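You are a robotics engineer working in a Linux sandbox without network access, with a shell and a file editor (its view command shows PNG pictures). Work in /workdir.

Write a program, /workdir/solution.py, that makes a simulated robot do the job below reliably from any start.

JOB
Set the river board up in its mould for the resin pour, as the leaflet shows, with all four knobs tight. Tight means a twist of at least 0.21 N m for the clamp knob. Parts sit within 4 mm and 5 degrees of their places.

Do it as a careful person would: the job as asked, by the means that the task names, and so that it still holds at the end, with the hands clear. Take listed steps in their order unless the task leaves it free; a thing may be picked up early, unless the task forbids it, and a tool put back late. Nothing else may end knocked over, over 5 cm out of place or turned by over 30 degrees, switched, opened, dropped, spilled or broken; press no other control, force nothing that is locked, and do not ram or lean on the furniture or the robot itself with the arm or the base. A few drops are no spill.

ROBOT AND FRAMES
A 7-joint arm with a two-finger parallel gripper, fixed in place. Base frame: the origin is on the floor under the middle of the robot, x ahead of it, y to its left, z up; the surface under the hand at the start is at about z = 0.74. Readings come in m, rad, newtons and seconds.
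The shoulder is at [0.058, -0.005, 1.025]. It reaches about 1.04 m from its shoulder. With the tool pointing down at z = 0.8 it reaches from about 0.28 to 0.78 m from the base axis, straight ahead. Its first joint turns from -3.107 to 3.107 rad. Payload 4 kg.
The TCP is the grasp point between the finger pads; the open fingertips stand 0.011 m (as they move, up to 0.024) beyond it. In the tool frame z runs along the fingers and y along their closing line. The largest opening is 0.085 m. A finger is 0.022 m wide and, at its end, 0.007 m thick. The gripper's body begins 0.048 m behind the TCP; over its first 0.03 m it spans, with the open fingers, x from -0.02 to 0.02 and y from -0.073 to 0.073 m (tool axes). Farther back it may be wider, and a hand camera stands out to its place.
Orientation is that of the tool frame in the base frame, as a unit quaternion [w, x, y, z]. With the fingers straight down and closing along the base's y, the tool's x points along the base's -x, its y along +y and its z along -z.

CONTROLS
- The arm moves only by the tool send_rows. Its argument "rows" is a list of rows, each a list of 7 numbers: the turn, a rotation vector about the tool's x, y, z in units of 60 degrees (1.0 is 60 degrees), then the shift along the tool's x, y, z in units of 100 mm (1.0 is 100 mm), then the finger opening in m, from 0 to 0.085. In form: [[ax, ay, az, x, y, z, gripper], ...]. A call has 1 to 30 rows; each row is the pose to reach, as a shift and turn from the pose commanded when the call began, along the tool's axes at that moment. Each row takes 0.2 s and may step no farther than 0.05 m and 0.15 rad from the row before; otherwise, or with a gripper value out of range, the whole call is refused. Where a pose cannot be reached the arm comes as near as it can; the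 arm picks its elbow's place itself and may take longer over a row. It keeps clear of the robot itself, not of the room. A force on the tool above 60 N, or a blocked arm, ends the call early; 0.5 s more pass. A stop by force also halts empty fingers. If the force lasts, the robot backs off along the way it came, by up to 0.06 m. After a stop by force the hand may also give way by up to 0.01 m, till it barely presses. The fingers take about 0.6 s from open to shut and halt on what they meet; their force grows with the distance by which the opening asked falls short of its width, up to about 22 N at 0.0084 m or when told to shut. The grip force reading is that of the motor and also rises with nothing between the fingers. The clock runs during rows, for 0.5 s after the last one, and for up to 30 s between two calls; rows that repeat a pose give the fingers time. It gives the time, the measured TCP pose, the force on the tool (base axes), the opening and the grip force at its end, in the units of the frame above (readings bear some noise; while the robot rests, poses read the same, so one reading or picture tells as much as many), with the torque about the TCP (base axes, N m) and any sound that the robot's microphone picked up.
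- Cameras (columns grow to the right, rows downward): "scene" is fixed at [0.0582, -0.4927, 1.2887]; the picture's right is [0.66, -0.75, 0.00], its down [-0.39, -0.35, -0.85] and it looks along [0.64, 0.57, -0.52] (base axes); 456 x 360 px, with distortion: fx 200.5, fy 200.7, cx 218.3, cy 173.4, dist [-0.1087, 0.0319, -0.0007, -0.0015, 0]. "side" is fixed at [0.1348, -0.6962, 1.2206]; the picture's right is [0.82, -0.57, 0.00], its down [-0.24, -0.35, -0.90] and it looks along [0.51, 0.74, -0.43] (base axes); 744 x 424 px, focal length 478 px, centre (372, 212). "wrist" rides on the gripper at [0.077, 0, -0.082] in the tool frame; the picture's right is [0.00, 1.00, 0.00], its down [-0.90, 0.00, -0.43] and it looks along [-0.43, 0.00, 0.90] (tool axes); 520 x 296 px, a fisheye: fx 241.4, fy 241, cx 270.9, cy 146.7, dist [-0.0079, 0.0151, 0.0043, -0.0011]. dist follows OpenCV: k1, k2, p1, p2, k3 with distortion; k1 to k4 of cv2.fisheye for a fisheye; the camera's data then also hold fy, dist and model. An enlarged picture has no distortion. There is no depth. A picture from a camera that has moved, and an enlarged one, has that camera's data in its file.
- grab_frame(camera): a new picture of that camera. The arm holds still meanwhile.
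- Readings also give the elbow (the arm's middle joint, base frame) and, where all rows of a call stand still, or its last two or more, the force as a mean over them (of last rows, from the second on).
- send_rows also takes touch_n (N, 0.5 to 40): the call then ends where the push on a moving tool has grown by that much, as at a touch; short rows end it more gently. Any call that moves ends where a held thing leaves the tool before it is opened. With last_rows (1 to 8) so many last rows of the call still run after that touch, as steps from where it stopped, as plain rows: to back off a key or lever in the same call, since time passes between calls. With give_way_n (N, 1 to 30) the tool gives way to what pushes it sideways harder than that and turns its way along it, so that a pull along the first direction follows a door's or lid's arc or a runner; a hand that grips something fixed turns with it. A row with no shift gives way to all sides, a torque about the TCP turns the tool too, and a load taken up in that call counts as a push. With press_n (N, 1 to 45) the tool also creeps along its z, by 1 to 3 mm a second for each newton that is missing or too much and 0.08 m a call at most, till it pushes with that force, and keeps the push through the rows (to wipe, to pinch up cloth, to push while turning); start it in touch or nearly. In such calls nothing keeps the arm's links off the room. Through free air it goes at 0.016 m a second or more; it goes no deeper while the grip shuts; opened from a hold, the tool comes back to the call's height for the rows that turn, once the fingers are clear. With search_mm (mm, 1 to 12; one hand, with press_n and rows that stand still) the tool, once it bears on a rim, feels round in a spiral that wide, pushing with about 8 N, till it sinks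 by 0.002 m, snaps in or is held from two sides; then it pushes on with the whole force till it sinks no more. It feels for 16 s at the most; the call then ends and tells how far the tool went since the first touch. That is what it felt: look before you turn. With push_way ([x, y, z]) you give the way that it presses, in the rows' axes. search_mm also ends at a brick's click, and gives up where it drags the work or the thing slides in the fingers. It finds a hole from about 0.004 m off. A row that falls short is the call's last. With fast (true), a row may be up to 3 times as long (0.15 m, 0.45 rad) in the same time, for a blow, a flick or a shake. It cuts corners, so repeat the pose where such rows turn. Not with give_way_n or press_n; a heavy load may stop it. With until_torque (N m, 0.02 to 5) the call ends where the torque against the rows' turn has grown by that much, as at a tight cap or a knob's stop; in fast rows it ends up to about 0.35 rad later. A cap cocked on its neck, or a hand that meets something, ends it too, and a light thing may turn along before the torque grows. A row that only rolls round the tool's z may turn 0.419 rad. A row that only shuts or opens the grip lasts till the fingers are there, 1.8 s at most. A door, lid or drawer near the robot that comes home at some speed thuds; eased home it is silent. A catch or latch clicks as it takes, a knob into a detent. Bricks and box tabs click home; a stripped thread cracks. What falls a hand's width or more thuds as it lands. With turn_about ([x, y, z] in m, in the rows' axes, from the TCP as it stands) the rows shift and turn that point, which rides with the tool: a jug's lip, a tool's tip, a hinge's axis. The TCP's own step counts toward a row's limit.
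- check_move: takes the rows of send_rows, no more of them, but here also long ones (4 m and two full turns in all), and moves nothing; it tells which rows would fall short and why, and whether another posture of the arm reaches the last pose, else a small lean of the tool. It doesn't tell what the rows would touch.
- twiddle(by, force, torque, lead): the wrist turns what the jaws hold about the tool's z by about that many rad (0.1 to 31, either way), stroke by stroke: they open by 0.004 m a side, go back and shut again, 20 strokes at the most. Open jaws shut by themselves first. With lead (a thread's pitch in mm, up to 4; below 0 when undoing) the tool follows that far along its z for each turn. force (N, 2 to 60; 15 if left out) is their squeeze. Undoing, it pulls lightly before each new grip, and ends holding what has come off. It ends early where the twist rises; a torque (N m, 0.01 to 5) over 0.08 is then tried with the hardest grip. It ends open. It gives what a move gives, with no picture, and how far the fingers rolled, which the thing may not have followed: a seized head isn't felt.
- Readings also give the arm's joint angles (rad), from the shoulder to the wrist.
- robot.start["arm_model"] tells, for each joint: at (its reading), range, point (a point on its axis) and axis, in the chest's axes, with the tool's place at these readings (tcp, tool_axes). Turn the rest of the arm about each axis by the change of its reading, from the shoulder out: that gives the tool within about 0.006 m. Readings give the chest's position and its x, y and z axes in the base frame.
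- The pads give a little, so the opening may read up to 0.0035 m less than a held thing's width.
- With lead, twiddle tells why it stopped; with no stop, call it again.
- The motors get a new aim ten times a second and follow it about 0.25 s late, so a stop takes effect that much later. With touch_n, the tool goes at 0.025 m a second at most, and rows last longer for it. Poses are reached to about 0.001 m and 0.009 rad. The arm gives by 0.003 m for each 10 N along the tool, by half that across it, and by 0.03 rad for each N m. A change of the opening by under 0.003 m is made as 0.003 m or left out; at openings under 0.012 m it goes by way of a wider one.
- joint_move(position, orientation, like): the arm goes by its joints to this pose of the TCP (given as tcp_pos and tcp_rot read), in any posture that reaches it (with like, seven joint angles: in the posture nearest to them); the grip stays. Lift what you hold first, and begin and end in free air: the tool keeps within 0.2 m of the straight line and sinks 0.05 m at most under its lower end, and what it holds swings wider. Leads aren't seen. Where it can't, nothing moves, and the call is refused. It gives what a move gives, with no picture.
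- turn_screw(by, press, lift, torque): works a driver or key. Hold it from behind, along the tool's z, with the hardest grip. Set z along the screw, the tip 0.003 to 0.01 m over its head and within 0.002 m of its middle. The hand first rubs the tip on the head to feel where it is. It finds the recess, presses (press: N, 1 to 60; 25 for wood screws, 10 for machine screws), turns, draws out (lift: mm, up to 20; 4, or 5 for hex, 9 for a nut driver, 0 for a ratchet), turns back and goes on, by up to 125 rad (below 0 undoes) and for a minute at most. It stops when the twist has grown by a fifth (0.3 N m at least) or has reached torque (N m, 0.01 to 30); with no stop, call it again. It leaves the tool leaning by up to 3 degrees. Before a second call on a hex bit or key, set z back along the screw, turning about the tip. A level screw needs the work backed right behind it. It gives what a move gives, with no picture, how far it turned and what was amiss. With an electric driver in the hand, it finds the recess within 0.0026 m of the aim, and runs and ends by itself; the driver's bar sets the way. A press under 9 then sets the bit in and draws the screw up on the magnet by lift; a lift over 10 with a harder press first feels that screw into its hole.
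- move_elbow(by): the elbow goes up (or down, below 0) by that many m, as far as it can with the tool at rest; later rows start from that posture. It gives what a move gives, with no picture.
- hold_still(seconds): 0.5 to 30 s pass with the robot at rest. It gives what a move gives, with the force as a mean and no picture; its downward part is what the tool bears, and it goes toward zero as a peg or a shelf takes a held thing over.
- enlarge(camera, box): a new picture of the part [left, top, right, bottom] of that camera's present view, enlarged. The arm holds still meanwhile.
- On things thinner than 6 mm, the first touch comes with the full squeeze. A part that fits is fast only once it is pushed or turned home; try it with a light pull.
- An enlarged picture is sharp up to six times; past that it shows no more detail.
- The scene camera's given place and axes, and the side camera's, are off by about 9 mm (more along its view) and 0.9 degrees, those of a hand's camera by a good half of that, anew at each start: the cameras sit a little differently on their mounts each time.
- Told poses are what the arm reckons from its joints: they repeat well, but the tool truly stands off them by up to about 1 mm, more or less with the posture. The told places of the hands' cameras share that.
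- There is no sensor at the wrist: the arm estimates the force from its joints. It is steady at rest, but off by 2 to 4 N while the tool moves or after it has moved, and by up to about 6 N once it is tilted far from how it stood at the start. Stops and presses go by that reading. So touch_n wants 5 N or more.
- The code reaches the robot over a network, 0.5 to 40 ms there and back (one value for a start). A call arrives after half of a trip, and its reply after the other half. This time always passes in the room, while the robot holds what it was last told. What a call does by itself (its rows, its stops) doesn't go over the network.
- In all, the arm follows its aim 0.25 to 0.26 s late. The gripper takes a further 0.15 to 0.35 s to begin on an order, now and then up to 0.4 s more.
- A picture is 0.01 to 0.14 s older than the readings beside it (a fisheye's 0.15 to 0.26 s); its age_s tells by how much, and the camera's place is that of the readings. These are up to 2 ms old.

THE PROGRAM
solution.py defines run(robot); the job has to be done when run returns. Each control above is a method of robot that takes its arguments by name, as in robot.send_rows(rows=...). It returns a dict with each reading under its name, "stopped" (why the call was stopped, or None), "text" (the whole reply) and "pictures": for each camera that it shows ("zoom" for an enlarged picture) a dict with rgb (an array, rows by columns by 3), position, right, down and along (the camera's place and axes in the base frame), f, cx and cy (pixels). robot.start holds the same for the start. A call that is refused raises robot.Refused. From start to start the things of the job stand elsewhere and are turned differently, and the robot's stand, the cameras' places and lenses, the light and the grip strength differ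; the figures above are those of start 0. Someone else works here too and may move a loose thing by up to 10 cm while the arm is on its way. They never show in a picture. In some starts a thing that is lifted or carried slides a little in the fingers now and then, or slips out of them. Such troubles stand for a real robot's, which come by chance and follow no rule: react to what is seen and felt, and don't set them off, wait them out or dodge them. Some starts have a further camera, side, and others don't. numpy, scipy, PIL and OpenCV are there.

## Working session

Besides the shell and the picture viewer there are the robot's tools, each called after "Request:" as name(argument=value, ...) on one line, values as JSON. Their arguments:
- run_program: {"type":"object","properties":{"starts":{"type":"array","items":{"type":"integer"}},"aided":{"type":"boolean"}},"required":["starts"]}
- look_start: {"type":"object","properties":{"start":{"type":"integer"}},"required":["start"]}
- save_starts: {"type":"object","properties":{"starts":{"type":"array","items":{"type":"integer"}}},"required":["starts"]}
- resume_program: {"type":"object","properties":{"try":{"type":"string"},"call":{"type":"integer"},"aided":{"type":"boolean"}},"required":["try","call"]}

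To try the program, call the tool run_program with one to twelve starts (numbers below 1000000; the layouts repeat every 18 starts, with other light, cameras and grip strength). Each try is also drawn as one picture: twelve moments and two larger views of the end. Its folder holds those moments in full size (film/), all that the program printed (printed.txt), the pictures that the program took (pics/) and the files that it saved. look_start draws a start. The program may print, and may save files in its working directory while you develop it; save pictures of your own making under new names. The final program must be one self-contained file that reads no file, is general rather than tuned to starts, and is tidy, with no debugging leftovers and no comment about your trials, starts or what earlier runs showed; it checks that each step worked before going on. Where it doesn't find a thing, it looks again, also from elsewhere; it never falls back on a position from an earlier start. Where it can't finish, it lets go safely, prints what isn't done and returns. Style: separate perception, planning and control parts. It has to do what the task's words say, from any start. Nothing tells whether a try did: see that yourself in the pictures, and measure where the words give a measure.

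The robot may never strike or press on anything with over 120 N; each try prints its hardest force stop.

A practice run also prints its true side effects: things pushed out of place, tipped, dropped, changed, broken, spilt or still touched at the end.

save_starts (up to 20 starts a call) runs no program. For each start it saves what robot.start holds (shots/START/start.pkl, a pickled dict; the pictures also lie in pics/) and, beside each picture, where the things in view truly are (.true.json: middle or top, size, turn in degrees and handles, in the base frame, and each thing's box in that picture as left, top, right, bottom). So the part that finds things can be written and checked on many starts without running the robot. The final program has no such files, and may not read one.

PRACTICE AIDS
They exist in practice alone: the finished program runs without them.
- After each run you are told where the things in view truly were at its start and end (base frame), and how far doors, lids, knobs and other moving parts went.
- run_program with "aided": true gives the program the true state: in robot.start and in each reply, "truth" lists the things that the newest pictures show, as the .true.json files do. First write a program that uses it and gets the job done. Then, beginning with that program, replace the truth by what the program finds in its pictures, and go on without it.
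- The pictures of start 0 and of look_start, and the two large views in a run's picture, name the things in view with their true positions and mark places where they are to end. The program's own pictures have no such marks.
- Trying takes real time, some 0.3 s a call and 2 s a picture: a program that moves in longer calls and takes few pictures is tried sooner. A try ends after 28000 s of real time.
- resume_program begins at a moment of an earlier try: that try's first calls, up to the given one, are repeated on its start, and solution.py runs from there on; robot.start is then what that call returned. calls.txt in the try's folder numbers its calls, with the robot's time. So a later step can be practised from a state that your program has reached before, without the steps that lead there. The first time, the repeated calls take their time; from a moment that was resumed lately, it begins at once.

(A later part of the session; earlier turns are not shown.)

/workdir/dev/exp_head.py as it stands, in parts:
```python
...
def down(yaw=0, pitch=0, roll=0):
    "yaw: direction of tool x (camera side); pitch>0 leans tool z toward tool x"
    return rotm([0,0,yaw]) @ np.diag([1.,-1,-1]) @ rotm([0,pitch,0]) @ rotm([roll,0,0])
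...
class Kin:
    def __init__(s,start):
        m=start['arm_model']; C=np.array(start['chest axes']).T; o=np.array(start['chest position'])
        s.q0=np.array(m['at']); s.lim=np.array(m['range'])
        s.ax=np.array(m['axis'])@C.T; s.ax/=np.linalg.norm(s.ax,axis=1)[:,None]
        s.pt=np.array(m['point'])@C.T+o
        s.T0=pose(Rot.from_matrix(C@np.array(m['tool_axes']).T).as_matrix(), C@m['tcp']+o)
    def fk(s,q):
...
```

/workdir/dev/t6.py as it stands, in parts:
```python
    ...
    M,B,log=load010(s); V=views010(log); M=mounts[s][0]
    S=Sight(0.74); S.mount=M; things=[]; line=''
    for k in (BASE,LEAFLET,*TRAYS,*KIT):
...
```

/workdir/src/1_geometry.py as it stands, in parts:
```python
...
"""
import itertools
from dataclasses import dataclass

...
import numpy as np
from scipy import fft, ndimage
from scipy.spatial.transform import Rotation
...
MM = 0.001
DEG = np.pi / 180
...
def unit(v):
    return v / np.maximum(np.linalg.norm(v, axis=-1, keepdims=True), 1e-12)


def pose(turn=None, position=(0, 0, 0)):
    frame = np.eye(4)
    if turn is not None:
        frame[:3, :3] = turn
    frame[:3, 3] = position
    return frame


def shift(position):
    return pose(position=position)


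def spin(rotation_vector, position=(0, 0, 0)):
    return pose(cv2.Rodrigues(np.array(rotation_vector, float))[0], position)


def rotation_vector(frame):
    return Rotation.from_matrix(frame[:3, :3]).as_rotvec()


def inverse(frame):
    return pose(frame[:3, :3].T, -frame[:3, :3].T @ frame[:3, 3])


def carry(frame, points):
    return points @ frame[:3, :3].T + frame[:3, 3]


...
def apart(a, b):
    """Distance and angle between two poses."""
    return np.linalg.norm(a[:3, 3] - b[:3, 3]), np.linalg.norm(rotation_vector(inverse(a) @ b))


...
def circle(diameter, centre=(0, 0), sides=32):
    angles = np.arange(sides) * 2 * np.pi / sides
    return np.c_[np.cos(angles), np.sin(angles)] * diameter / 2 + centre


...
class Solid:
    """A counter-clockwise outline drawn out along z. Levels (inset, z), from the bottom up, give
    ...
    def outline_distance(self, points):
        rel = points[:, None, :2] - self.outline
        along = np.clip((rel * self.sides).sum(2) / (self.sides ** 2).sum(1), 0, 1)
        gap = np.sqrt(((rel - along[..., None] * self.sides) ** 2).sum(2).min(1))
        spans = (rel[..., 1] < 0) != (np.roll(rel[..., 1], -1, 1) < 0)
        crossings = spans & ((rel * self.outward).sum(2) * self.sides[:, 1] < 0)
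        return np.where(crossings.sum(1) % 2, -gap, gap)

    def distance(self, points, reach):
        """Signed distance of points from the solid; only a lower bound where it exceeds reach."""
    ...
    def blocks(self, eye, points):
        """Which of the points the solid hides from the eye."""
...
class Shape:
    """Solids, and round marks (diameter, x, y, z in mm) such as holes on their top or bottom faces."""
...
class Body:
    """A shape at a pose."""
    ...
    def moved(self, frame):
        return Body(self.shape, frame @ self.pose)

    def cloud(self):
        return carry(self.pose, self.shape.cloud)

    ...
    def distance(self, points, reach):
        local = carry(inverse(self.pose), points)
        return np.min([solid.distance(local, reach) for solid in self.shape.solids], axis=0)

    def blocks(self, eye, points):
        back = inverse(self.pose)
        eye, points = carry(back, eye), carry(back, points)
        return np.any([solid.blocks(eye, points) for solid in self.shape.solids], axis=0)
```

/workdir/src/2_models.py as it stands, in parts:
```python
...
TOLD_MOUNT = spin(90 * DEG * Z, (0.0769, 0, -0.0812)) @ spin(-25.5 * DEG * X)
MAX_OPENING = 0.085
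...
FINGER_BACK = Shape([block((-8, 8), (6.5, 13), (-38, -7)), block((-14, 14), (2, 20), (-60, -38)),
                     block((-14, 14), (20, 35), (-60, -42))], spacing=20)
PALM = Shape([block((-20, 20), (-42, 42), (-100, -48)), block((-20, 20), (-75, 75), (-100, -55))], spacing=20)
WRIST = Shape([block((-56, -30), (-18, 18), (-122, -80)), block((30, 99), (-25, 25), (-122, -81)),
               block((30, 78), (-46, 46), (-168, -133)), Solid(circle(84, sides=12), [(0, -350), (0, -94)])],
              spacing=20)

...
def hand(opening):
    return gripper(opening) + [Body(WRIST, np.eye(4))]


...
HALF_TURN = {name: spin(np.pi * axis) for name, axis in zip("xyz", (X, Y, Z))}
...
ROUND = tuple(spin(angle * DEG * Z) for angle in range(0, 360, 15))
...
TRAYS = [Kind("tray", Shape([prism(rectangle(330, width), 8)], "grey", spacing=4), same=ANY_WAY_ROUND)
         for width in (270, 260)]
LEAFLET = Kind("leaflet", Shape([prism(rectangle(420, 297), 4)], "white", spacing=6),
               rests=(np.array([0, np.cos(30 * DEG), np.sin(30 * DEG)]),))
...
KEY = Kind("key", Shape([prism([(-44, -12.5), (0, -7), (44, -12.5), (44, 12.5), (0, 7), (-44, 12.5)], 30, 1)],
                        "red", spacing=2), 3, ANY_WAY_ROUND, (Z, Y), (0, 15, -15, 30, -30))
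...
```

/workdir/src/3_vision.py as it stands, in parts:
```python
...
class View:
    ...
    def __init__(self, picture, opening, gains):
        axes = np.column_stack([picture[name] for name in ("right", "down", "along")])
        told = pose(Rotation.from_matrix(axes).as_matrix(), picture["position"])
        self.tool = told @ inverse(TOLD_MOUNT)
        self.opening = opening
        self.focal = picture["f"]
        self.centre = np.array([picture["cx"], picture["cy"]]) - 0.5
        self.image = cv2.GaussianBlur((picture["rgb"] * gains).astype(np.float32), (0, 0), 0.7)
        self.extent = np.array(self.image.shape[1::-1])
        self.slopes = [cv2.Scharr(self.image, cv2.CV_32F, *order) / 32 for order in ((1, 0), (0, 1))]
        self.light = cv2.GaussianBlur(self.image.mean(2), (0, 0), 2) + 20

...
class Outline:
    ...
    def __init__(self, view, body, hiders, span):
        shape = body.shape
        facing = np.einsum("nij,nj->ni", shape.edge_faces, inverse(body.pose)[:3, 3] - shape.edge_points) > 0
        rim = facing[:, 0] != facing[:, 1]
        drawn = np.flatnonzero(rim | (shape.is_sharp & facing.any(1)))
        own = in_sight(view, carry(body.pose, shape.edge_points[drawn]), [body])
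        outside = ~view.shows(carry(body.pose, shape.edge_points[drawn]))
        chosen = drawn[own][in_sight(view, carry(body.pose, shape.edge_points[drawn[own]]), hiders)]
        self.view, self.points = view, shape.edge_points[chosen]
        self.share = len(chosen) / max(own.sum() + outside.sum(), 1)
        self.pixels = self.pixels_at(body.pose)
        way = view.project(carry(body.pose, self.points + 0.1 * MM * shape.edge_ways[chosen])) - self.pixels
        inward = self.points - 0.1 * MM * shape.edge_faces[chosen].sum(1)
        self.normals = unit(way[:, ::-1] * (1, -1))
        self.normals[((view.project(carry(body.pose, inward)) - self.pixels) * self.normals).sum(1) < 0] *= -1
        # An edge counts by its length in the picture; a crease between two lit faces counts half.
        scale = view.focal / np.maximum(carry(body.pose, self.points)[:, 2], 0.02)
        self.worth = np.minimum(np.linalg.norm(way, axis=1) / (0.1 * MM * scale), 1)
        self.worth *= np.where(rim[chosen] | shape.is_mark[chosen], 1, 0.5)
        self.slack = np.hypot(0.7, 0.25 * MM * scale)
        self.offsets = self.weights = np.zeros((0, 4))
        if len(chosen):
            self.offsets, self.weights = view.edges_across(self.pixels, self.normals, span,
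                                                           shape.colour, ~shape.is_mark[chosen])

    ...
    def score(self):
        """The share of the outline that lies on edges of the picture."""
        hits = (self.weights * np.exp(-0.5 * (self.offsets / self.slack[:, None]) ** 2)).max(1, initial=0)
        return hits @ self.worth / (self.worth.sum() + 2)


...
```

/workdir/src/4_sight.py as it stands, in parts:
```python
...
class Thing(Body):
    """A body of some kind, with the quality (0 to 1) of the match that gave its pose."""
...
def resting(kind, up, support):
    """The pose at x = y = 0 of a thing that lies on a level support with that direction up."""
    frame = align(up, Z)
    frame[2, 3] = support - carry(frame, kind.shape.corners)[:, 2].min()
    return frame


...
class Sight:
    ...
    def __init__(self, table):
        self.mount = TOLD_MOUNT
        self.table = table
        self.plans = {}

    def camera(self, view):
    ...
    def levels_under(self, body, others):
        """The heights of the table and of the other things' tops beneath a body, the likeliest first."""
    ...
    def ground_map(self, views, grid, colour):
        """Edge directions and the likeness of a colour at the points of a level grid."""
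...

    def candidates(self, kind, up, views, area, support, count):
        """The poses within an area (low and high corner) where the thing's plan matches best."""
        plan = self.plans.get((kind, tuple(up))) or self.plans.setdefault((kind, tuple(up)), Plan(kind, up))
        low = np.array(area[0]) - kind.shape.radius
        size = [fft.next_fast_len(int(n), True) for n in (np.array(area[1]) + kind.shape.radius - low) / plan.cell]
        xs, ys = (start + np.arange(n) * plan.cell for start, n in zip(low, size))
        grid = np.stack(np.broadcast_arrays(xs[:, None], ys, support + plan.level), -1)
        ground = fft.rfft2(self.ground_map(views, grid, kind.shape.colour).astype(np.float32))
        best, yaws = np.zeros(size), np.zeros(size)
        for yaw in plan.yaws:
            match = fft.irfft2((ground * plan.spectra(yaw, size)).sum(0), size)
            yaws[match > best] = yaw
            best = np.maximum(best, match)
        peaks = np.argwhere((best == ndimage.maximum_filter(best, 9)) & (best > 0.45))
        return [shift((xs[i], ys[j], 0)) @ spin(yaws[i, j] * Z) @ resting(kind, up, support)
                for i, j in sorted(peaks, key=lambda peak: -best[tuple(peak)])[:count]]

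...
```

```bash
cd /workdir && python - <<'EOF'
import re
def sub(f,a,b,n=1):
    s=open(f).read(); assert s.count(a)>=1,(f,a); open(f,'w').write(s.replace(a,b) if n==0 else s.replace(a,b,n))
g='src/1_geometry.py'
sub(g,'import itertools\n','import functools\nimport itertools\n')
sub(g,'''def rotation_vector(frame):''','''def frame_of(axes, position):
    """The pose with these x, y and z axes, which may be rounded."""
    return pose(Rotation.from_matrix(np.transpose(axes)).as_matrix(), position)


def rotation_vector(frame):''')
v='src/3_vision.py'
sub(v,'''        axes = np.column_stack([picture[name] for name in ("right", "down", "along")])
        told = pose(Rotation.from_matrix(axes).as_matrix(), picture["position"])
''','''        told = frame_of([picture[name] for name in ("right", "down", "along")], picture["position"])
''')
sub(v,'''        """The share of the outline that lies on edges of the picture."""
        hits = (self.weights * np.exp(-0.5 * (self.offsets / self.slack[:, None]) ** 2)).max(1, initial=0)
        return hits @ self.worth / (self.worth.sum() + 2)
''','''        """How much of the outline lies on edges of the picture; a long thing's ends must do so too."""
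        hits = (self.weights * np.exp(-0.5 * (self.offsets / self.slack[:, None]) ** 2)).max(1, initial=0)
        overall = hits @ self.worth / (self.worth.sum() + 2)
        ends = (hits @ (self.worth * self.is_end) + 3 * overall) / (self.worth @ self.is_end + 3)
        return np.sqrt(overall * ends)
''')
sub(v,'''        self.view, self.points = view, shape.edge_points[chosen]
''','''        self.view, self.points = view, shape.edge_points[chosen]
        self.is_end = (np.abs(shape.edge_ways[chosen, 0]) < 0.7) | shape.is_mark[chosen]
''')
EOF
cat > src/5_planning.py <<'EOF'


# ======================================================================================
# Planning
# ======================================================================================

DOWN = HALF_TURN["x"]            # the tool pointing down, with its camera ahead
STANDOFF = 0.05                  # how far the hand stays back from a grasp before and after it


class Kinematics:
    """The arm's postures with the elbow up, which leave the third joint at zero."""

    def __init__(self, start):
        model = start["arm_model"]
        chest = frame_of(start["chest axes"], start["chest position"])
        self.readings, self.limits = np.array(model["at"]), np.array(model["range"])
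        self.axes = unit(np.array(model["axis"]) @ chest[:3, :3].T)
        self.points = carry(chest, np.array(model["point"]))
        self.tool = chest @ frame_of(model["tool_axes"], model["tcp"])
        self.shoulder, elbow, wrist = self.points[1::2]
        self.wrist = carry(inverse(self.tool), wrist)
        self.reach = np.linalg.norm(elbow - self.shoulder) + np.linalg.norm(wrist - elbow) - 8 * MM

    def forward(self, joints):
        """The tool's pose, and each joint's axis and a point on it."""
        frame, axes, points = np.eye(4), np.empty((7, 3)), np.empty((7, 3))
        for i, turn in enumerate(joints - self.readings):
            axes[i], points[i] = frame[:3, :3] @ self.axes[i], carry(frame, self.points[i])
            step = spin(self.axes[i] * turn)
            step[:3, 3] = self.points[i] - step[:3, :3] @ self.points[i]
            frame = frame @ step
        return frame @ self.tool, axes, points

    def stretch(self, tool):
        """The vector from the shoulder to the wrist."""
        return carry(tool, self.wrist) - self.shoulder

    def within_reach(self, tool):
        """The pose, drawn in towards the robot as far as the arm needs."""
        out = self.stretch(tool)
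        excess = np.hypot(*out[:2]) - np.sqrt(max(self.reach ** 2 - out[2] ** 2, 0.01))
        return shift(-max(excess, 0) * unit(out * (1, 1, 0))) @ tool

    def solve(self, tool):
        """The joint angles that come nearest to a pose, and by how much they miss it."""
        out, free = self.stretch(tool), [0, 1, 3, 4, 5]
        bend = 2 * np.arccos(min(np.linalg.norm(out) / self.reach, 0.99))
        lean = np.arccos(unit(out)[2]) - 0.42 * bend
        joints = np.array([np.arctan2(out[1], out[0]), lean, 0, bend, 0, np.pi - lean - bend, 0])
        for _ in range(15):
            frame, axes, points = self.forward(joints)
            miss = np.r_[tool[:3, 3] - frame[:3, 3], 0.3 * (tool[:3, 2] - frame[:3, 2])]
            if np.linalg.norm(miss) < 0.3 * MM:
                break
            rates = np.c_[np.cross(axes, frame[:3, 3] - points), 0.3 * np.cross(axes, frame[:3, 2])][free]
            step = np.linalg.solve(rates @ rates.T + 1e-5 * np.eye(5), rates @ miss)
            joints[free] += step * min(1, 0.5 / np.abs(step).max())
        joints[6] = rotation_vector(inverse(frame) @ tool) @ (axes[6] @ frame[:3, :3])
        return joints, np.linalg.norm(miss)

    def posture(self, tool):
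        """The joint angles for a pose, or None where they would come near a limit."""
        if np.linalg.norm(self.stretch(tool)) > self.reach:
            return None
        joints, miss = self.solve(tool)
        room = np.minimum(joints - self.limits[:, 0], self.limits[:, 1] - joints)
        return joints if miss < MM and room.min() > 0.06 and room[6] > 0.3 and joints[5] > 0.25 else None


class Obstacles:
    """Bodies to keep clear of, on the table's top."""

    def __init__(self, bodies, table):
        self.clouds = [body.cloud() for body in bodies]
        self.lows, self.highs = (np.array([end(cloud, 0) for cloud in self.clouds]) for end in (np.min, np.max))
        self.table = table

    def clearance(self, bodies, frame, enough):
        """How far bodies that ride on a frame stay from the obstacles, up to enough."""
        gap = enough
        for body in bodies:
            body = body.moved(frame)
            corners = body.corners()
            gap = min(gap, corners[:, 2].min() - self.table)
            low, high = corners.min(0) - max(gap, 0), corners.max(0) + max(gap, 0)
            for i in np.flatnonzero(((self.lows < high) & (self.highs > low)).all(1)):
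                near = self.clouds[i][((self.clouds[i] > low) & (self.clouds[i] < high)).all(1)]
                gap = body.distance(near, max(gap, 0)).min(initial=gap)
        return gap

    def top_near(self, body, margin):
        """The height of the highest obstacle that a body would pass if it went straight up or down."""
        outline = cv2.minAreaRect(body.corners()[:, :2].astype(np.float32))
        frame = inverse(spin(outline[2] * DEG * Z, (*outline[0], 0)))
        points = carry(frame, np.vstack(self.clouds))
        return points[(np.abs(points[:, :2]) < np.divide(outline[1], 2) + margin).all(1), 2].max(initial=self.table)


@dataclass(eq=False)
class Grasp:
    """The tool's pose in a held thing's frame, the thing's width there and how deep it sits."""
    tool: np.ndarray
    width: float
    bite: float
    cost: float


@functools.cache
def grasps(kind):
    """All the ways to hold a thing of a kind."""
    found = []
    closings = [turn[:3, 1] for turn in ROUND] if kind.is_round else [Y, -Y, Z, -Z]
    for closing, hold, angle in itertools.product(closings, kind.holds, range(0, 360, 15)):
        way = spin(angle * DEG * closing)[:3, :3] @ (Z if kind.is_round else X)
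        frame = frame_of([np.cross(closing, way), closing, way], hold * MM * X)
        points = carry(inverse(frame), kind.shape.cloud)
        for depth in np.array([5, 0, -5]) * MM:
            between = points[(np.abs(points[:, 0]) < 11 * MM) & (points[:, 2] < depth)]
            bite = depth - between[:, 2].min(initial=depth)
            if 6.5 * MM < bite < 45 * MM:
                low, high = between[:, 1].min(), between[:, 1].max()
                tool = frame @ shift((0, (low + high) / 2, depth - fingertip(high - low)))
                off_middle = abs(hold) / (10 if kind is KEY and abs(closing[1]) > 0.5 else 50)
                found.append(Grasp(tool, high - low, bite, off_middle + max(0, 18 - bite / MM) * 0.1))
    return found


@dataclass(eq=False)
class Pickup:
    """A grasp with the tool's pose (in the thing's frame) and the opening at which the fingers close."""
    grasp: Grasp
    tool: np.ndarray
    opening: float
    cost: float


@dataclass(eq=False)
class Transfer:
    """A pickup, the pose to bring the thing to, and the opening at which to leave it there."""
    pickup: Pickup
    goal: np.ndarray
    opening: float
    cost: float


def lean_of(tool):
    return np.arccos(np.clip(-tool[2, 2], -1, 1))


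def upward(thing):
    """Which of its own axes a thing has up, by the first name that its symmetry allows."""
    if thing.kind.is_round and abs(thing.pose[2, 2]) < 0.7:
        return X
    axes = (Z, X, -X, Y, -Y, -Z)
    up = max(axes, key=lambda axis: thing.pose[2, :3] @ axis)
    return next(axis for axis in axes if any(turn[:3, :3] @ up @ axis > 0.9 for turn in thing.kind.same))


def next_rests(up):
    """The directions that a quarter turn in the hand should bring up, on the way to z up."""
    return (Z,) if up[2] > 0.9 or abs(up[0]) > 0.9 else (X, -X)


class Planner:
    """Chooses grasps, places, viewpoints and routes among the things of the scene."""

    def __init__(self, start, scene):
        self.arm, self.scene = Kinematics(start), scene
        self.column = Body(COLUMN, shift(self.arm.shoulder))

    def obstacles(self, without=None, extra=()):
        bodies = [thing for thing in self.scene.things() if thing is not without]
        return Obstacles([*bodies, *extra, self.column], self.scene.sight.table)

    def route(self, start, roll, end, bodies, obstacles):
        """Poses that lead from start to end (the last joint now at roll), as low as is safe; or None."""
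        first, last = self.arm.solve(start)[0], self.arm.solve(end)[0]
        first[6] += 2 * np.pi * np.round((roll - first[6]) / (2 * np.pi))
        count = int(max(apart(start, end)[0] / 0.02, np.abs(last - first).max() / 0.06)) + 4
        shares = np.linspace(0, 1, count + 1)[1:-1]
        frames = [self.arm.forward(first + share * (last - first))[0] for share in shares]
        for frame, share in zip(frames, shares):
            frame[2, 3] = start[2, 3] + share * (end[2, 3] - start[2, 3])
        gaps = [max(obstacles.clearance(bodies, frame, 0.02), 0) - 2 * MM for frame in (start, end)]
        needs = [min(0.02, *(gap + 0.1 * apart(frame, other)[0] for gap, other in zip(gaps, (start, end))))
                 for frame in frames]
        for rise, pull in ((0, 0), (2, 0), (4, 0), (7, 0), (10, 0), (5, 8), (10, 8), (15, 0), (15, 10), (25, 15)):
            path = [self.arm.within_reach(shift(bulge * (rise * Z - pull * unit(frame[:3, 3] * (1, 1, 0)))) @ frame)
                    for frame, bulge in zip(frames, 0.01 * np.sqrt(np.sin(np.pi * shares)))]
            if all(obstacles.clearance(bodies, frame, need) >= need for frame, need in zip(path, needs)):
                return path + [end]
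        return None

    def viewpoints(self, target, distance, heading, sides, bodies, obstacles):
        """Poses, shifted sideways by each of sides, from which the camera sees a target; or None."""
        out = unit((target - self.arm.shoulder) * (1, 1, 0))
        options = itertools.product((12, 0, 24, 36, -12), (0, 45, -45, 90, -90, 135, -135), (0, 0.05, 0.1))
        for lean, yaw, extra in sorted(options, key=lambda o: abs(o[0] - 10) + abs(o[1] - heading) / 3 + 400 * o[2]):
            turn = spin(lean * DEG * np.cross(out, Z)) @ spin((np.arctan2(out[1], out[0]) + yaw * DEG) * Z) @ DOWN
            eye = target - (distance + extra) * (turn @ spin(-12 * DEG * Y))[:3, 2]
            tools = [shift(eye) @ turn @ shift(side * Y - TOLD_MOUNT[:3, 3]) for side in sides]
            hidden = any(thing.blocks(eye, target[None])[0] for thing in self.scene.fixtures if thing.kind is LEAFLET)
            if not hidden and all(self.arm.posture(tool) is not None and obstacles.clearance(bodies, tool, 0.02) >= 0.02
                                  for tool in tools):
                return tools
        return None

    def strain(self, tool, rise):
        """How awkward a pose is from which the hand must also rise and back off; None if it can't be had."""
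        ends = (shift(rise * Z) @ tool, tool @ shift(-STANDOFF * Z))
        if max(np.linalg.norm(self.arm.stretch(end)) for end in ends) > self.arm.reach:
            return None
        joints = self.arm.posture(tool)
        return None if joints is None else 0.6 * (joints[6] / 2.7) ** 4 + 0.1 * joints[4] ** 2

    @staticmethod
    def room(tool, width, gaps, obstacles):
        """The opening that keeps the hand clearest on its way to or from a grasp, and the cost of a tight fit."""
        best, opening = 0.7 * MM, None
        for gap in gaps:
            trial = min(width + 2 * gap * MM, MAX_OPENING)
            clear = 5 * MM
            for back in (fingertip(trial) - fingertip(width), 0.015, 0.03, STANDOFF):
                if clear > best:
                    clear = obstacles.clearance(hand(trial), tool @ shift(-back * Z), clear)
            if clear > best + 0.2 * MM:
                best, opening = clear, trial
        return opening, 0.12 * (5 - best / MM) ** 2

    def pickups(self, thing, ups, lean, obstacles):
        """Ways to take a thing that let it be set down with one of ups up and the tool leaning by no
        more than lean. The plainest come first. Out of reach, the hand may come at it askew."""
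        options = []
        for grasp in grasps(thing.kind):
            leans = [np.arccos(np.clip(-grasp.tool[:3, 2] @ up, -1, 1)) for up in ups
                     if abs(grasp.tool[:3, 1] @ up) < 0.1]
            if min(leans, default=np.pi) > lean + DEG or abs(thing.pose[2, :3] @ grasp.tool[:3, 1]) > 0.65:
                continue
            middle = shift((fingertip(grasp.width) - grasp.bite / 2) * Z)
            for roll in (0,) if thing.kind.is_round else (0, 10, -10, 20, -20):
                tool = grasp.tool @ middle @ spin(roll * DEG * X) @ inverse(middle)
                slant = lean_of(thing.pose @ tool)
                if slant < 66 * DEG:
                    options.append((grasp.cost + 3 * min(leans) ** 2 + 1.5 * slant ** 2 + abs(roll) / 5, grasp, tool))
        for cost, grasp, tool in sorted(options, key=lambda option: option[0]):
            strain = self.strain(thing.pose @ tool, 0.025)
            if strain is not None:
                opening, tight = self.room(thing.pose @ tool, grasp.width, (11, 7, 4.5, 2.5), obstacles)
                if opening:
                    yield Pickup(grasp, tool, opening, cost + strain + tight), cost

    def putdown(self, grasp, goals, rise, obstacles):
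        """The best of the goals for a thing that is held in that way: its cost, pose and opening; or None."""
        best = None
        for goal in goals:
            tool = goal @ grasp.tool
            strain = self.strain(tool, rise) if lean_of(tool) < 66 * DEG else None
            if strain is not None and (best is None or strain < best[0]):
                opening, tight = self.room(tool, grasp.width, (5, 3, 2), obstacles)
                if opening and (best is None or strain + tight < best[0]):
                    best = strain + tight, goal, opening
        return best

    def transfer(self, thing, goals, lean, rise):
        """The best way to bring a thing to one of the goals in one grasp, or None."""
        here, there = self.obstacles(), self.obstacles(thing, [Body(thing.shape, goals[0])])
        ups = [goal[2, :3] for goal in goals]
        best = None
        for pickup, least in itertools.islice(self.pickups(thing, np.unique(np.round(ups, 3), axis=0), lean, here), 40):
            if best and least > best.cost - 0.3:
                break
            fitting = [goal for goal in goals if lean_of(goal @ pickup.grasp.tool) < lean + DEG]
            putdown = self.putdown(pickup.grasp, fitting, rise, there)
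            if putdown and (best is None or pickup.cost + putdown[0] < best.cost):
                best = Transfer(pickup, putdown[1], putdown[2], pickup.cost + putdown[0])
        return best

    def free_spots(self, thing, up):
        """Poses with that direction up on flat, free places that the arm reaches well, the best first."""
        frame = resting(thing.kind, up, 0)
        xs, ys = np.meshgrid(np.arange(0.2, 0.8, 0.02), np.arange(-0.7, 0.7, 0.02))
        spots = np.c_[xs.ravel(), ys.ravel(), np.full(xs.size, self.scene.sight.table + 4 * MM)]
        rim = np.array([cv2.pointPolygonTest(self.scene.sight.top, spot[:2].tolist(), True) for spot in spots])
        edge = np.min([rim - 0.03] + [np.abs(tray.shape.solids[0].outline_distance(carry(inverse(tray.pose), spots)))
                                      for tray in self.scene.fixtures if tray.kind in TRAYS], axis=0)
        others = np.vstack([other.cloud()[::9, :2] for other in self.scene.things()
                            if other is not thing and other.kind not in TRAYS])
        free = spatial.cKDTree(others).query(spots[:, :2])[0]
        size = np.linalg.norm(carry(frame, thing.shape.corners)[:, :2], axis=1).max()
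        radius = np.linalg.norm((spots - self.arm.shoulder)[:, :2], axis=1)
        merit = (np.minimum(free - size, 0.09) + 3 * np.minimum(edge - size, 0.015) + np.minimum(rim, 0.12) / 2
                 - 1.5 * (radius - 0.5) ** 2 - 0.05 * np.linalg.norm(spots - thing.position, axis=1))
        merit[(rim < 0.05) | (free < 0.02) | (edge < 0.01)] = -np.inf
        for _ in range(12):
            spot = spots[np.argmax(merit)]
            if merit.max() > -np.inf:
                merit[np.linalg.norm(spots - spot, axis=1) < 0.05] = -np.inf
                for yaw in range(0, 360, 30):
                    place = shift(spot * (1, 1, 0)) @ spin(yaw * DEG * Z) @ frame
                    levels = self.scene.sight.levels_under(Body(thing.shape, place), self.scene.things(thing))
                    if len(levels) == 1 and levels[0] < self.scene.sight.table + 0.01:
                        yield shift(levels[0] * Z) @ place

    def staging(self, thing, ups):
        """A way to set a thing down at a free place with one of ups up, from where it can be taken further."""
        for up in ups:
            pickups = [pickup for pickup, _ in itertools.islice(self.pickups(thing, [up], 61 * DEG, self.obstacles()), 8)]
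            options = []
            for place in self.free_spots(thing, up) if pickups else ():
                staged = Thing(thing.shape, place, thing.kind)
                there = self.obstacles(thing, [staged])
                for pickup in sorted(pickups, key=lambda pickup: pickup.cost):
                    putdown = self.putdown(pickup.grasp, [place], 0.04, there)
                    if putdown:
                        onward = next(self.pickups(staged, next_rests(up), 61 * DEG * (up[2] < 0.9), there), None)
                        if onward:
                            options.append(Transfer(pickup, place, putdown[2], pickup.cost + putdown[0] + onward[0].cost))
                        break
                if len(options) > 5:
                    break
            if options:
                return min(options, key=lambda option: option.cost)
        return None
EOF
sed -i 's/^from scipy import fft, ndimage$/from scipy import fft, ndimage, spatial/' src/1_geometry.py
python - <<'EOF'
def sub(f,a,b,n=1):
    s=open(f).read(); assert s.count(a)>=1,(f,a); open(f,'w').write(s.replace(a,b) if n==0 else s.replace(a,b,n))
m='/workdir/src/2_models.py'
sub(m,'''              spacing=20)


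def fingertip''','''              spacing=20)
COLUMN = Shape([Solid(circle(150, sides=12), [(0, -300), (0, 60)])], spacing=12)     # the robot, about its shoulder


def fingertip''')
s='/workdir/src/4_sight.py'
sub(s,'''        self.table = table
''','''        self.table = table
        self.top = np.float32([(0, -1), (1.2, -1), (1.2, 1), (0, 1)])      # the outline of the table's top
''')
sub(s,'''    def candidates(self, kind, up, views, area, support, count):
        """The poses within an area (low and high corner) where the thing's plan matches best."""
''','''    def find_top(self, views):
        """Takes the largest stretch of wood at the table's height for the table's top."""
        xs, ys = np.arange(0, 1.2, 0.005), np.arange(-1, 1, 0.005)
        grid = np.stack(np.broadcast_arrays(xs[:, None], ys, self.table), -1)
        wood = ndimage.binary_opening(self.ground_map(views, grid, "pale")[2] > 0.3, iterations=2)
        labels, _ = ndimage.label(ndimage.binary_dilation(wood, iterations=10))
        if wood.sum() > 4000:
            largest = wood & (labels == np.bincount(labels[wood]).argmax())
            self.top = cv2.convexHull(grid[largest][:, :2].astype(np.float32))[:, 0]

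    def candidates(self, kind, up, views, area, support, count):
        """The poses within an area (low and high corner) where the thing's plan matches best."""
''')
sub(s,'''        peaks = np.argwhere((best == ndimage.maximum_filter(best, 9)) & (best > 0.45))
''','''        peaks = [(i, j) for i, j in np.argwhere((best == ndimage.maximum_filter(best, 9)) & (best > 0.4))
                 if cv2.pointPolygonTest(self.top, (xs[i], ys[j]), True) > -0.015]
''')
sub(s,'key=lambda peak: -best[tuple(peak)])','key=lambda peak: -best[peak])')
sub('/workdir/dev/t6.py',"things=[]; line=''","things=[]; line=''; S.find_top(V); print(cv2.boxPoints(cv2.minAreaRect(S.top)).round(2).tolist())")
EOF
python dev/t6.py 1 2 5 6 > tmp/a.txt & python dev/t6.py 10 13 14 16 > tmp/b.txt; wait; cat tmp/a.txt tmp/b.txt | tr -s ' '
```

```text
[[0.38999998569488525, -0.6600000262260437], [1.0499999523162842, -0.6600000262260437], [1.0499999523162842, 0.7200000286102295], [0.38999998569488525, 0.7200000286102295]]
1 
 base 1.4s [0.74 e0 t0/0]
 leaflet 0.9s [0.84 [0.866 0.101 0.872] t60]
 tray 1.0s [0.44 [ 0.601 -0.289 0.742] t0]
 tray 1.1s [0.43 [0.576 0.347 0.743] t0]
 long wall 5.1s [0.69 e1 t0/0] [0.69 e1 t0/0]
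 pale slab 4.1s [0.62 e6 t0/0]
 dark slab 2.0s [0.67 e4 t0/0]
 bar 6.0s [0.62 e218 t90/0] [0.55 e1 t0/0]
 short wall 1.1s [0.65 e1 t0/0] [0.64 e0 t0/0]
 key 2.4s [0.73 e1 t90/90] [0.69 e1 t0/0] [0.62 e1 t0/0]
 pad 3.1s [0.66 e1 t0/0] [0.65 e1 t0/0] [0.64 e1 t0/0] [0.55 e1 t90/89]
 knob 7.0s [0.74 [ 0.461 -0.342 0.761] t0] [0.67 [ 0.484 -0.416 0.761] t0] [0.65 [ 0.573 -0.273 0.76 ] t0] [0.51 [ 0.93 -0.114 0.756] t85]
[[0.28999999165534973, 0.8100000023841858], [0.28999999165534973, -0.5600000023841858], [1.0700000524520874, -0.5600000023841858], [1.0700000524520874, 0.8100000023841858]]
2 
 base 1.5s [0.68 e0 t0/0]
 leaflet 1.2s [0.80 [0.769 0.13 0.873] t60]
 tray 1.3s [0.49 [0.482 0.453 0.742] t0]
 tray 1.0s [0.40 [ 0.5 -0.194 0.743] t0]
 long wall 3.4s [0.78 e1 t0/0] [0.77 e1 t0/0]
 pale slab 2.8s [0.75 e4 t0/0]
 dark slab 2.6s [0.74 e5 t0/0]
 bar 2.8s [0.67 e1 t0/0] [0.66 e0 t0/0]
 short wall 1.6s [0.66 e2 t0/0] [0.60 e1 t0/0]
 key 1.4s [0.78 e1 t0/0] [0.76 e0 t0/0] [0.66 e1 t0/0]
 pad 2.3s [0.71 e1 t0/0] [0.71 e0 t0/0] [0.68 e1 t0/0] [0.66 e1 t21/25]
 knob 7.9s [0.78 [ 0.421 -0.286 0.761] t0] [0.73 [ 0.475 -0.195 0.761] t0] [0.57 [ 0.284 -0.235 0.761] t73] [0.55 [ 0.325 -0.241 0.755] t49]
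[[0.28999999165534973, 0.8199999928474426], [0.28999999165534973, -0.5600000023841858], [1.0800000429153442, -0.5600000023841858], [1.0800000429153442, 0.8199999928474426]]
5 
 base 1.4s [0.68 e0 t0/0]
 leaflet 0.8s [0.73 [0.774 0.181 0.874] t60]
 tray 0.9s [0.45 [0.485 0.458 0.743] t0]
 tray 0.9s [0.39 [ 0.499 -0.19 0.744] t0]
 long wall 4.3s [0.71 e1 t0/0] [0.70 e2 t0/0]
 pale slab 4.4s [0.68 e5 t0/0]
 dark slab 3.2s [0.67 e4 t0/0]
 bar 2.6s [0.63 e1 t0/0] [0.61 e1 t5/0]
 short wall 3.0s [0.70 e2 t4/4] [0.59 e1 t0/0]
 key 1.3s [0.74 e1 t0/0] [0.72 e1 t0/0] [0.66 e1 t0/0]
 pad 2.4s [0.70 e1 t0/0] [0.67 e1 t0/0] [0.64 e1 t0/0] [0.58 e3 t18/26]
 knob 1.7s [0.76 [ 0.42 -0.298 0.761] t0] [0.69 [ 0.359 -0.238 0.761] t0] [0.68 [ 0.442 -0.239 0.761] t0] [0.67 [ 0.356 -0.309 0.761] t0]
[[0.23999999463558197, -0.6100000143051147], [1.090000033378601, -0.6100000143051147], [1.090000033378601, 0.7599999904632568], [0.23999999463558197, 0.7599999904632568]]
6 
 base 1.4s [0.69 e0 t0/0]
 leaflet 0.8s [0.78 [0.719 0.098 0.873] t60]
 tray 1.0s [0.50 [0.45 0.405 0.742] t0]
 tray 1.0s [0.53 [ 0.449 -0.243 0.746] t0]
 long wall 3.6s [0.79 e1 t0/0] [0.78 e0 t0/0]
 pale slab 2.6s [0.77 e5 t0/0]
 dark slab 1.9s [0.78 e6 t0/0]
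 bar 3.1s [0.78 e1 t0/0] [0.76 e1 t0/0]
 short wall 1.3s [0.77 e1 t0/0] [0.64 e1 t0/0]
 key 1.3s [0.77 e1 t7/6] [0.76 e2 t0/0] [0.74 e2 t0/0]
 pad 2.3s [0.71 e1 t0/0] [0.63 e1 t23/27] [0.60 e1 t24/26]
 knob 3.8s [0.78 [ 0.416 -0.299 0.762] t0] [0.73 [ 0.301 -0.297 0.762] t0] [0.73 [ 0.474 -0.338 0.762] t0] [0.52 [ 0.347 -0.386 0.755] t50]
[[0.1899999976158142, -0.6100000143051147], [1.0399999618530273, -0.6100000143051147], [1.0399999618530273, 0.7699999809265137], [0.1899999976158142, 0.7699999809265137]]
10 
 base 1.7s [0.66 e0 t0/0]
 leaflet 1.0s [0.77 [0.673 0.095 0.874] t60]
 tray 0.9s [0.55 [ 0.4 -0.24 0.743] t0]
 tray 0.9s [0.58 [0.4 0.402 0.742] t0]
 long wall 4.6s [0.77 e1 t0/0] [0.76 e2 t0/0]
 pale slab 3.5s [0.74 e6 t0/0]
 dark slab 2.2s [0.74 e4 t0/0]
 bar 2.6s [0.69 e1 t0/0] [0.67 e0 t0/0]
 short wall 2.9s [0.64 e1 t0/0] [0.56 e1 t0/0]
 key 1.3s [0.76 e0 t9/9] [0.74 e1 t0/0] [0.68 e0 t0/0]
 pad 1.4s [0.76 e0 t0/0] [0.74 e1 t0/0] [0.66 e1 t0/0] [0.61 e0 t22/28]
 knob 4.5s [0.75 [ 0.259 -0.292 0.76 ] t0] [0.73 [ 0.32 -0.292 0.76 ] t0] [0.71 [ 0.313 -0.361 0.761] t0] [0.48 [ 0.185 -0.156 0.755] t90]
[[0.1899999976158142, -0.46000000834465027], [1.0399999618530273, -0.46000000834465027], [1.0399999618530273, 0.9100000262260437], [0.1899999976158142, 0.9100000262260437]]
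13 
 base 1.6s [0.70 e0 t0/0]
 leaflet 1.2s [0.63 [0.671 0.22 0.873] t60]
 tray 0.9s [0.52 [0.397 0.563 0.742] t0]
 tray 1.0s [0.37 [ 0.399 -0.093 0.744] t0]
 long wall 8.9s [0.65 e2 t0/0] [0.57 e1 t90/90]
 pale slab 3.9s [0.62 e6 t0/0]
 dark slab 2.6s [0.64 e4 t0/0]
 bar 5.5s [0.57 e424 t90/0] [0.51 e1 t0/0]
 short wall 1.6s [0.66 e1 t0/0] [0.62 e1 t0/0]
 key 1.9s [0.70 e1 t0/0] [0.66 e1 t0/0] [0.63 e1 t0/0]
 pad 3.4s [0.65 e1 t0/0] [0.64 e1 t0/0] [0.60 e1 t0/0] [0.57 e1 t90/89]
 knob 5.5s [0.66 [ 0.297 -0.217 0.76 ] t0] [0.61 [ 0.26 -0.142 0.76 ] t7] [0.60 [ 0.32 -0.142 0.761] t6] [0.40 [0.183 0.218 0.759] t70]
[[0.28999999165534973, -0.6000000238418579], [1.0399999618530273, -0.6000000238418579], [1.0399999618530273, 0.7699999809265137], [0.28999999165534973, 0.7699999809265137]]
14 
 base 1.9s [0.70 e0 t0/0]
 leaflet 0.8s [0.83 [0.774 0.104 0.873] t60]
 tray 1.0s [0.48 [ 0.5 -0.238 0.744] t0]
 tray 0.9s [0.52 [0.48 0.396 0.743] t0]
 long wall 2.5s [0.85 e1 t0/0] [0.79 e1 t0/0]
 pale slab 5.3s [0.77 e5 t0/0]
 dark slab 2.9s [0.81 e5 t0/0]
 bar 3.4s [0.70 e1 t0/0] [0.63 e1 t0/0]
 short wall 1.3s [0.63 e5 t8/0] [0.62 e2 t0/0]
 key 3.0s [0.78 e2 t0/0] [0.65 e2 t0/0] [0.56 e3 t0/0]
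 pad 1.4s [0.69 e2 t0/0] [0.69 e1 t0/0] [0.66 e1 t0/0] [0.66 e1 t0/0]
 knob 1.5s [0.77 [ 0.421 -0.351 0.762] t0] [0.75 [ 0.42 -0.291 0.762] t0] [0.75 [ 0.515 -0.23 0.762] t0] [0.74 [ 0.369 -0.354 0.762] t0]
[[0.3400000035762787, -0.46000000834465027], [1.0800000429153442, -0.46000000834465027], [1.0800000429153442, 0.9200000166893005], [0.3400000035762787, 0.9200000166893005]]
16 
 base 1.4s [0.71 e0 t0/0]
 leaflet 0.9s [0.73 [0.814 0.243 0.873] t60]
 tray 1.0s [0.49 [0.55 0.556 0.742] t0]
 tray 0.9s [0.41 [ 0.549 -0.094 0.744] t0]
 long wall 2.0s [0.82 e2 t8/8] [0.79 e1 t0/0]
 pale slab 2.8s [0.75 e4 t0/0]
 dark slab 1.9s [0.72 e6 t0/0]
 bar 1.9s [0.69 e1 t0/0] [0.63 e1 t0/0]
 short wall 1.2s [0.69 e0 t0/0] [0.66 e1 t0/0]
 key 1.2s [0.74 e1 t6/6] [0.72 e1 t0/0] [0.69 e1 t0/0]
 pad 1.0s [0.71 e1 t0/0] [0.69 e1 t0/0] [0.69 e1 t0/0] [0.63 e1 t26/30]
 knob 1.7s [0.74 [ 0.395 -0.171 0.761] t0] [0.74 [ 0.4 -0.088 0.761] t0] [0.73 [ 0.469 -0.202 0.761] t0] [0.70 [ 0.469 -0.143 0.761] t0]
```

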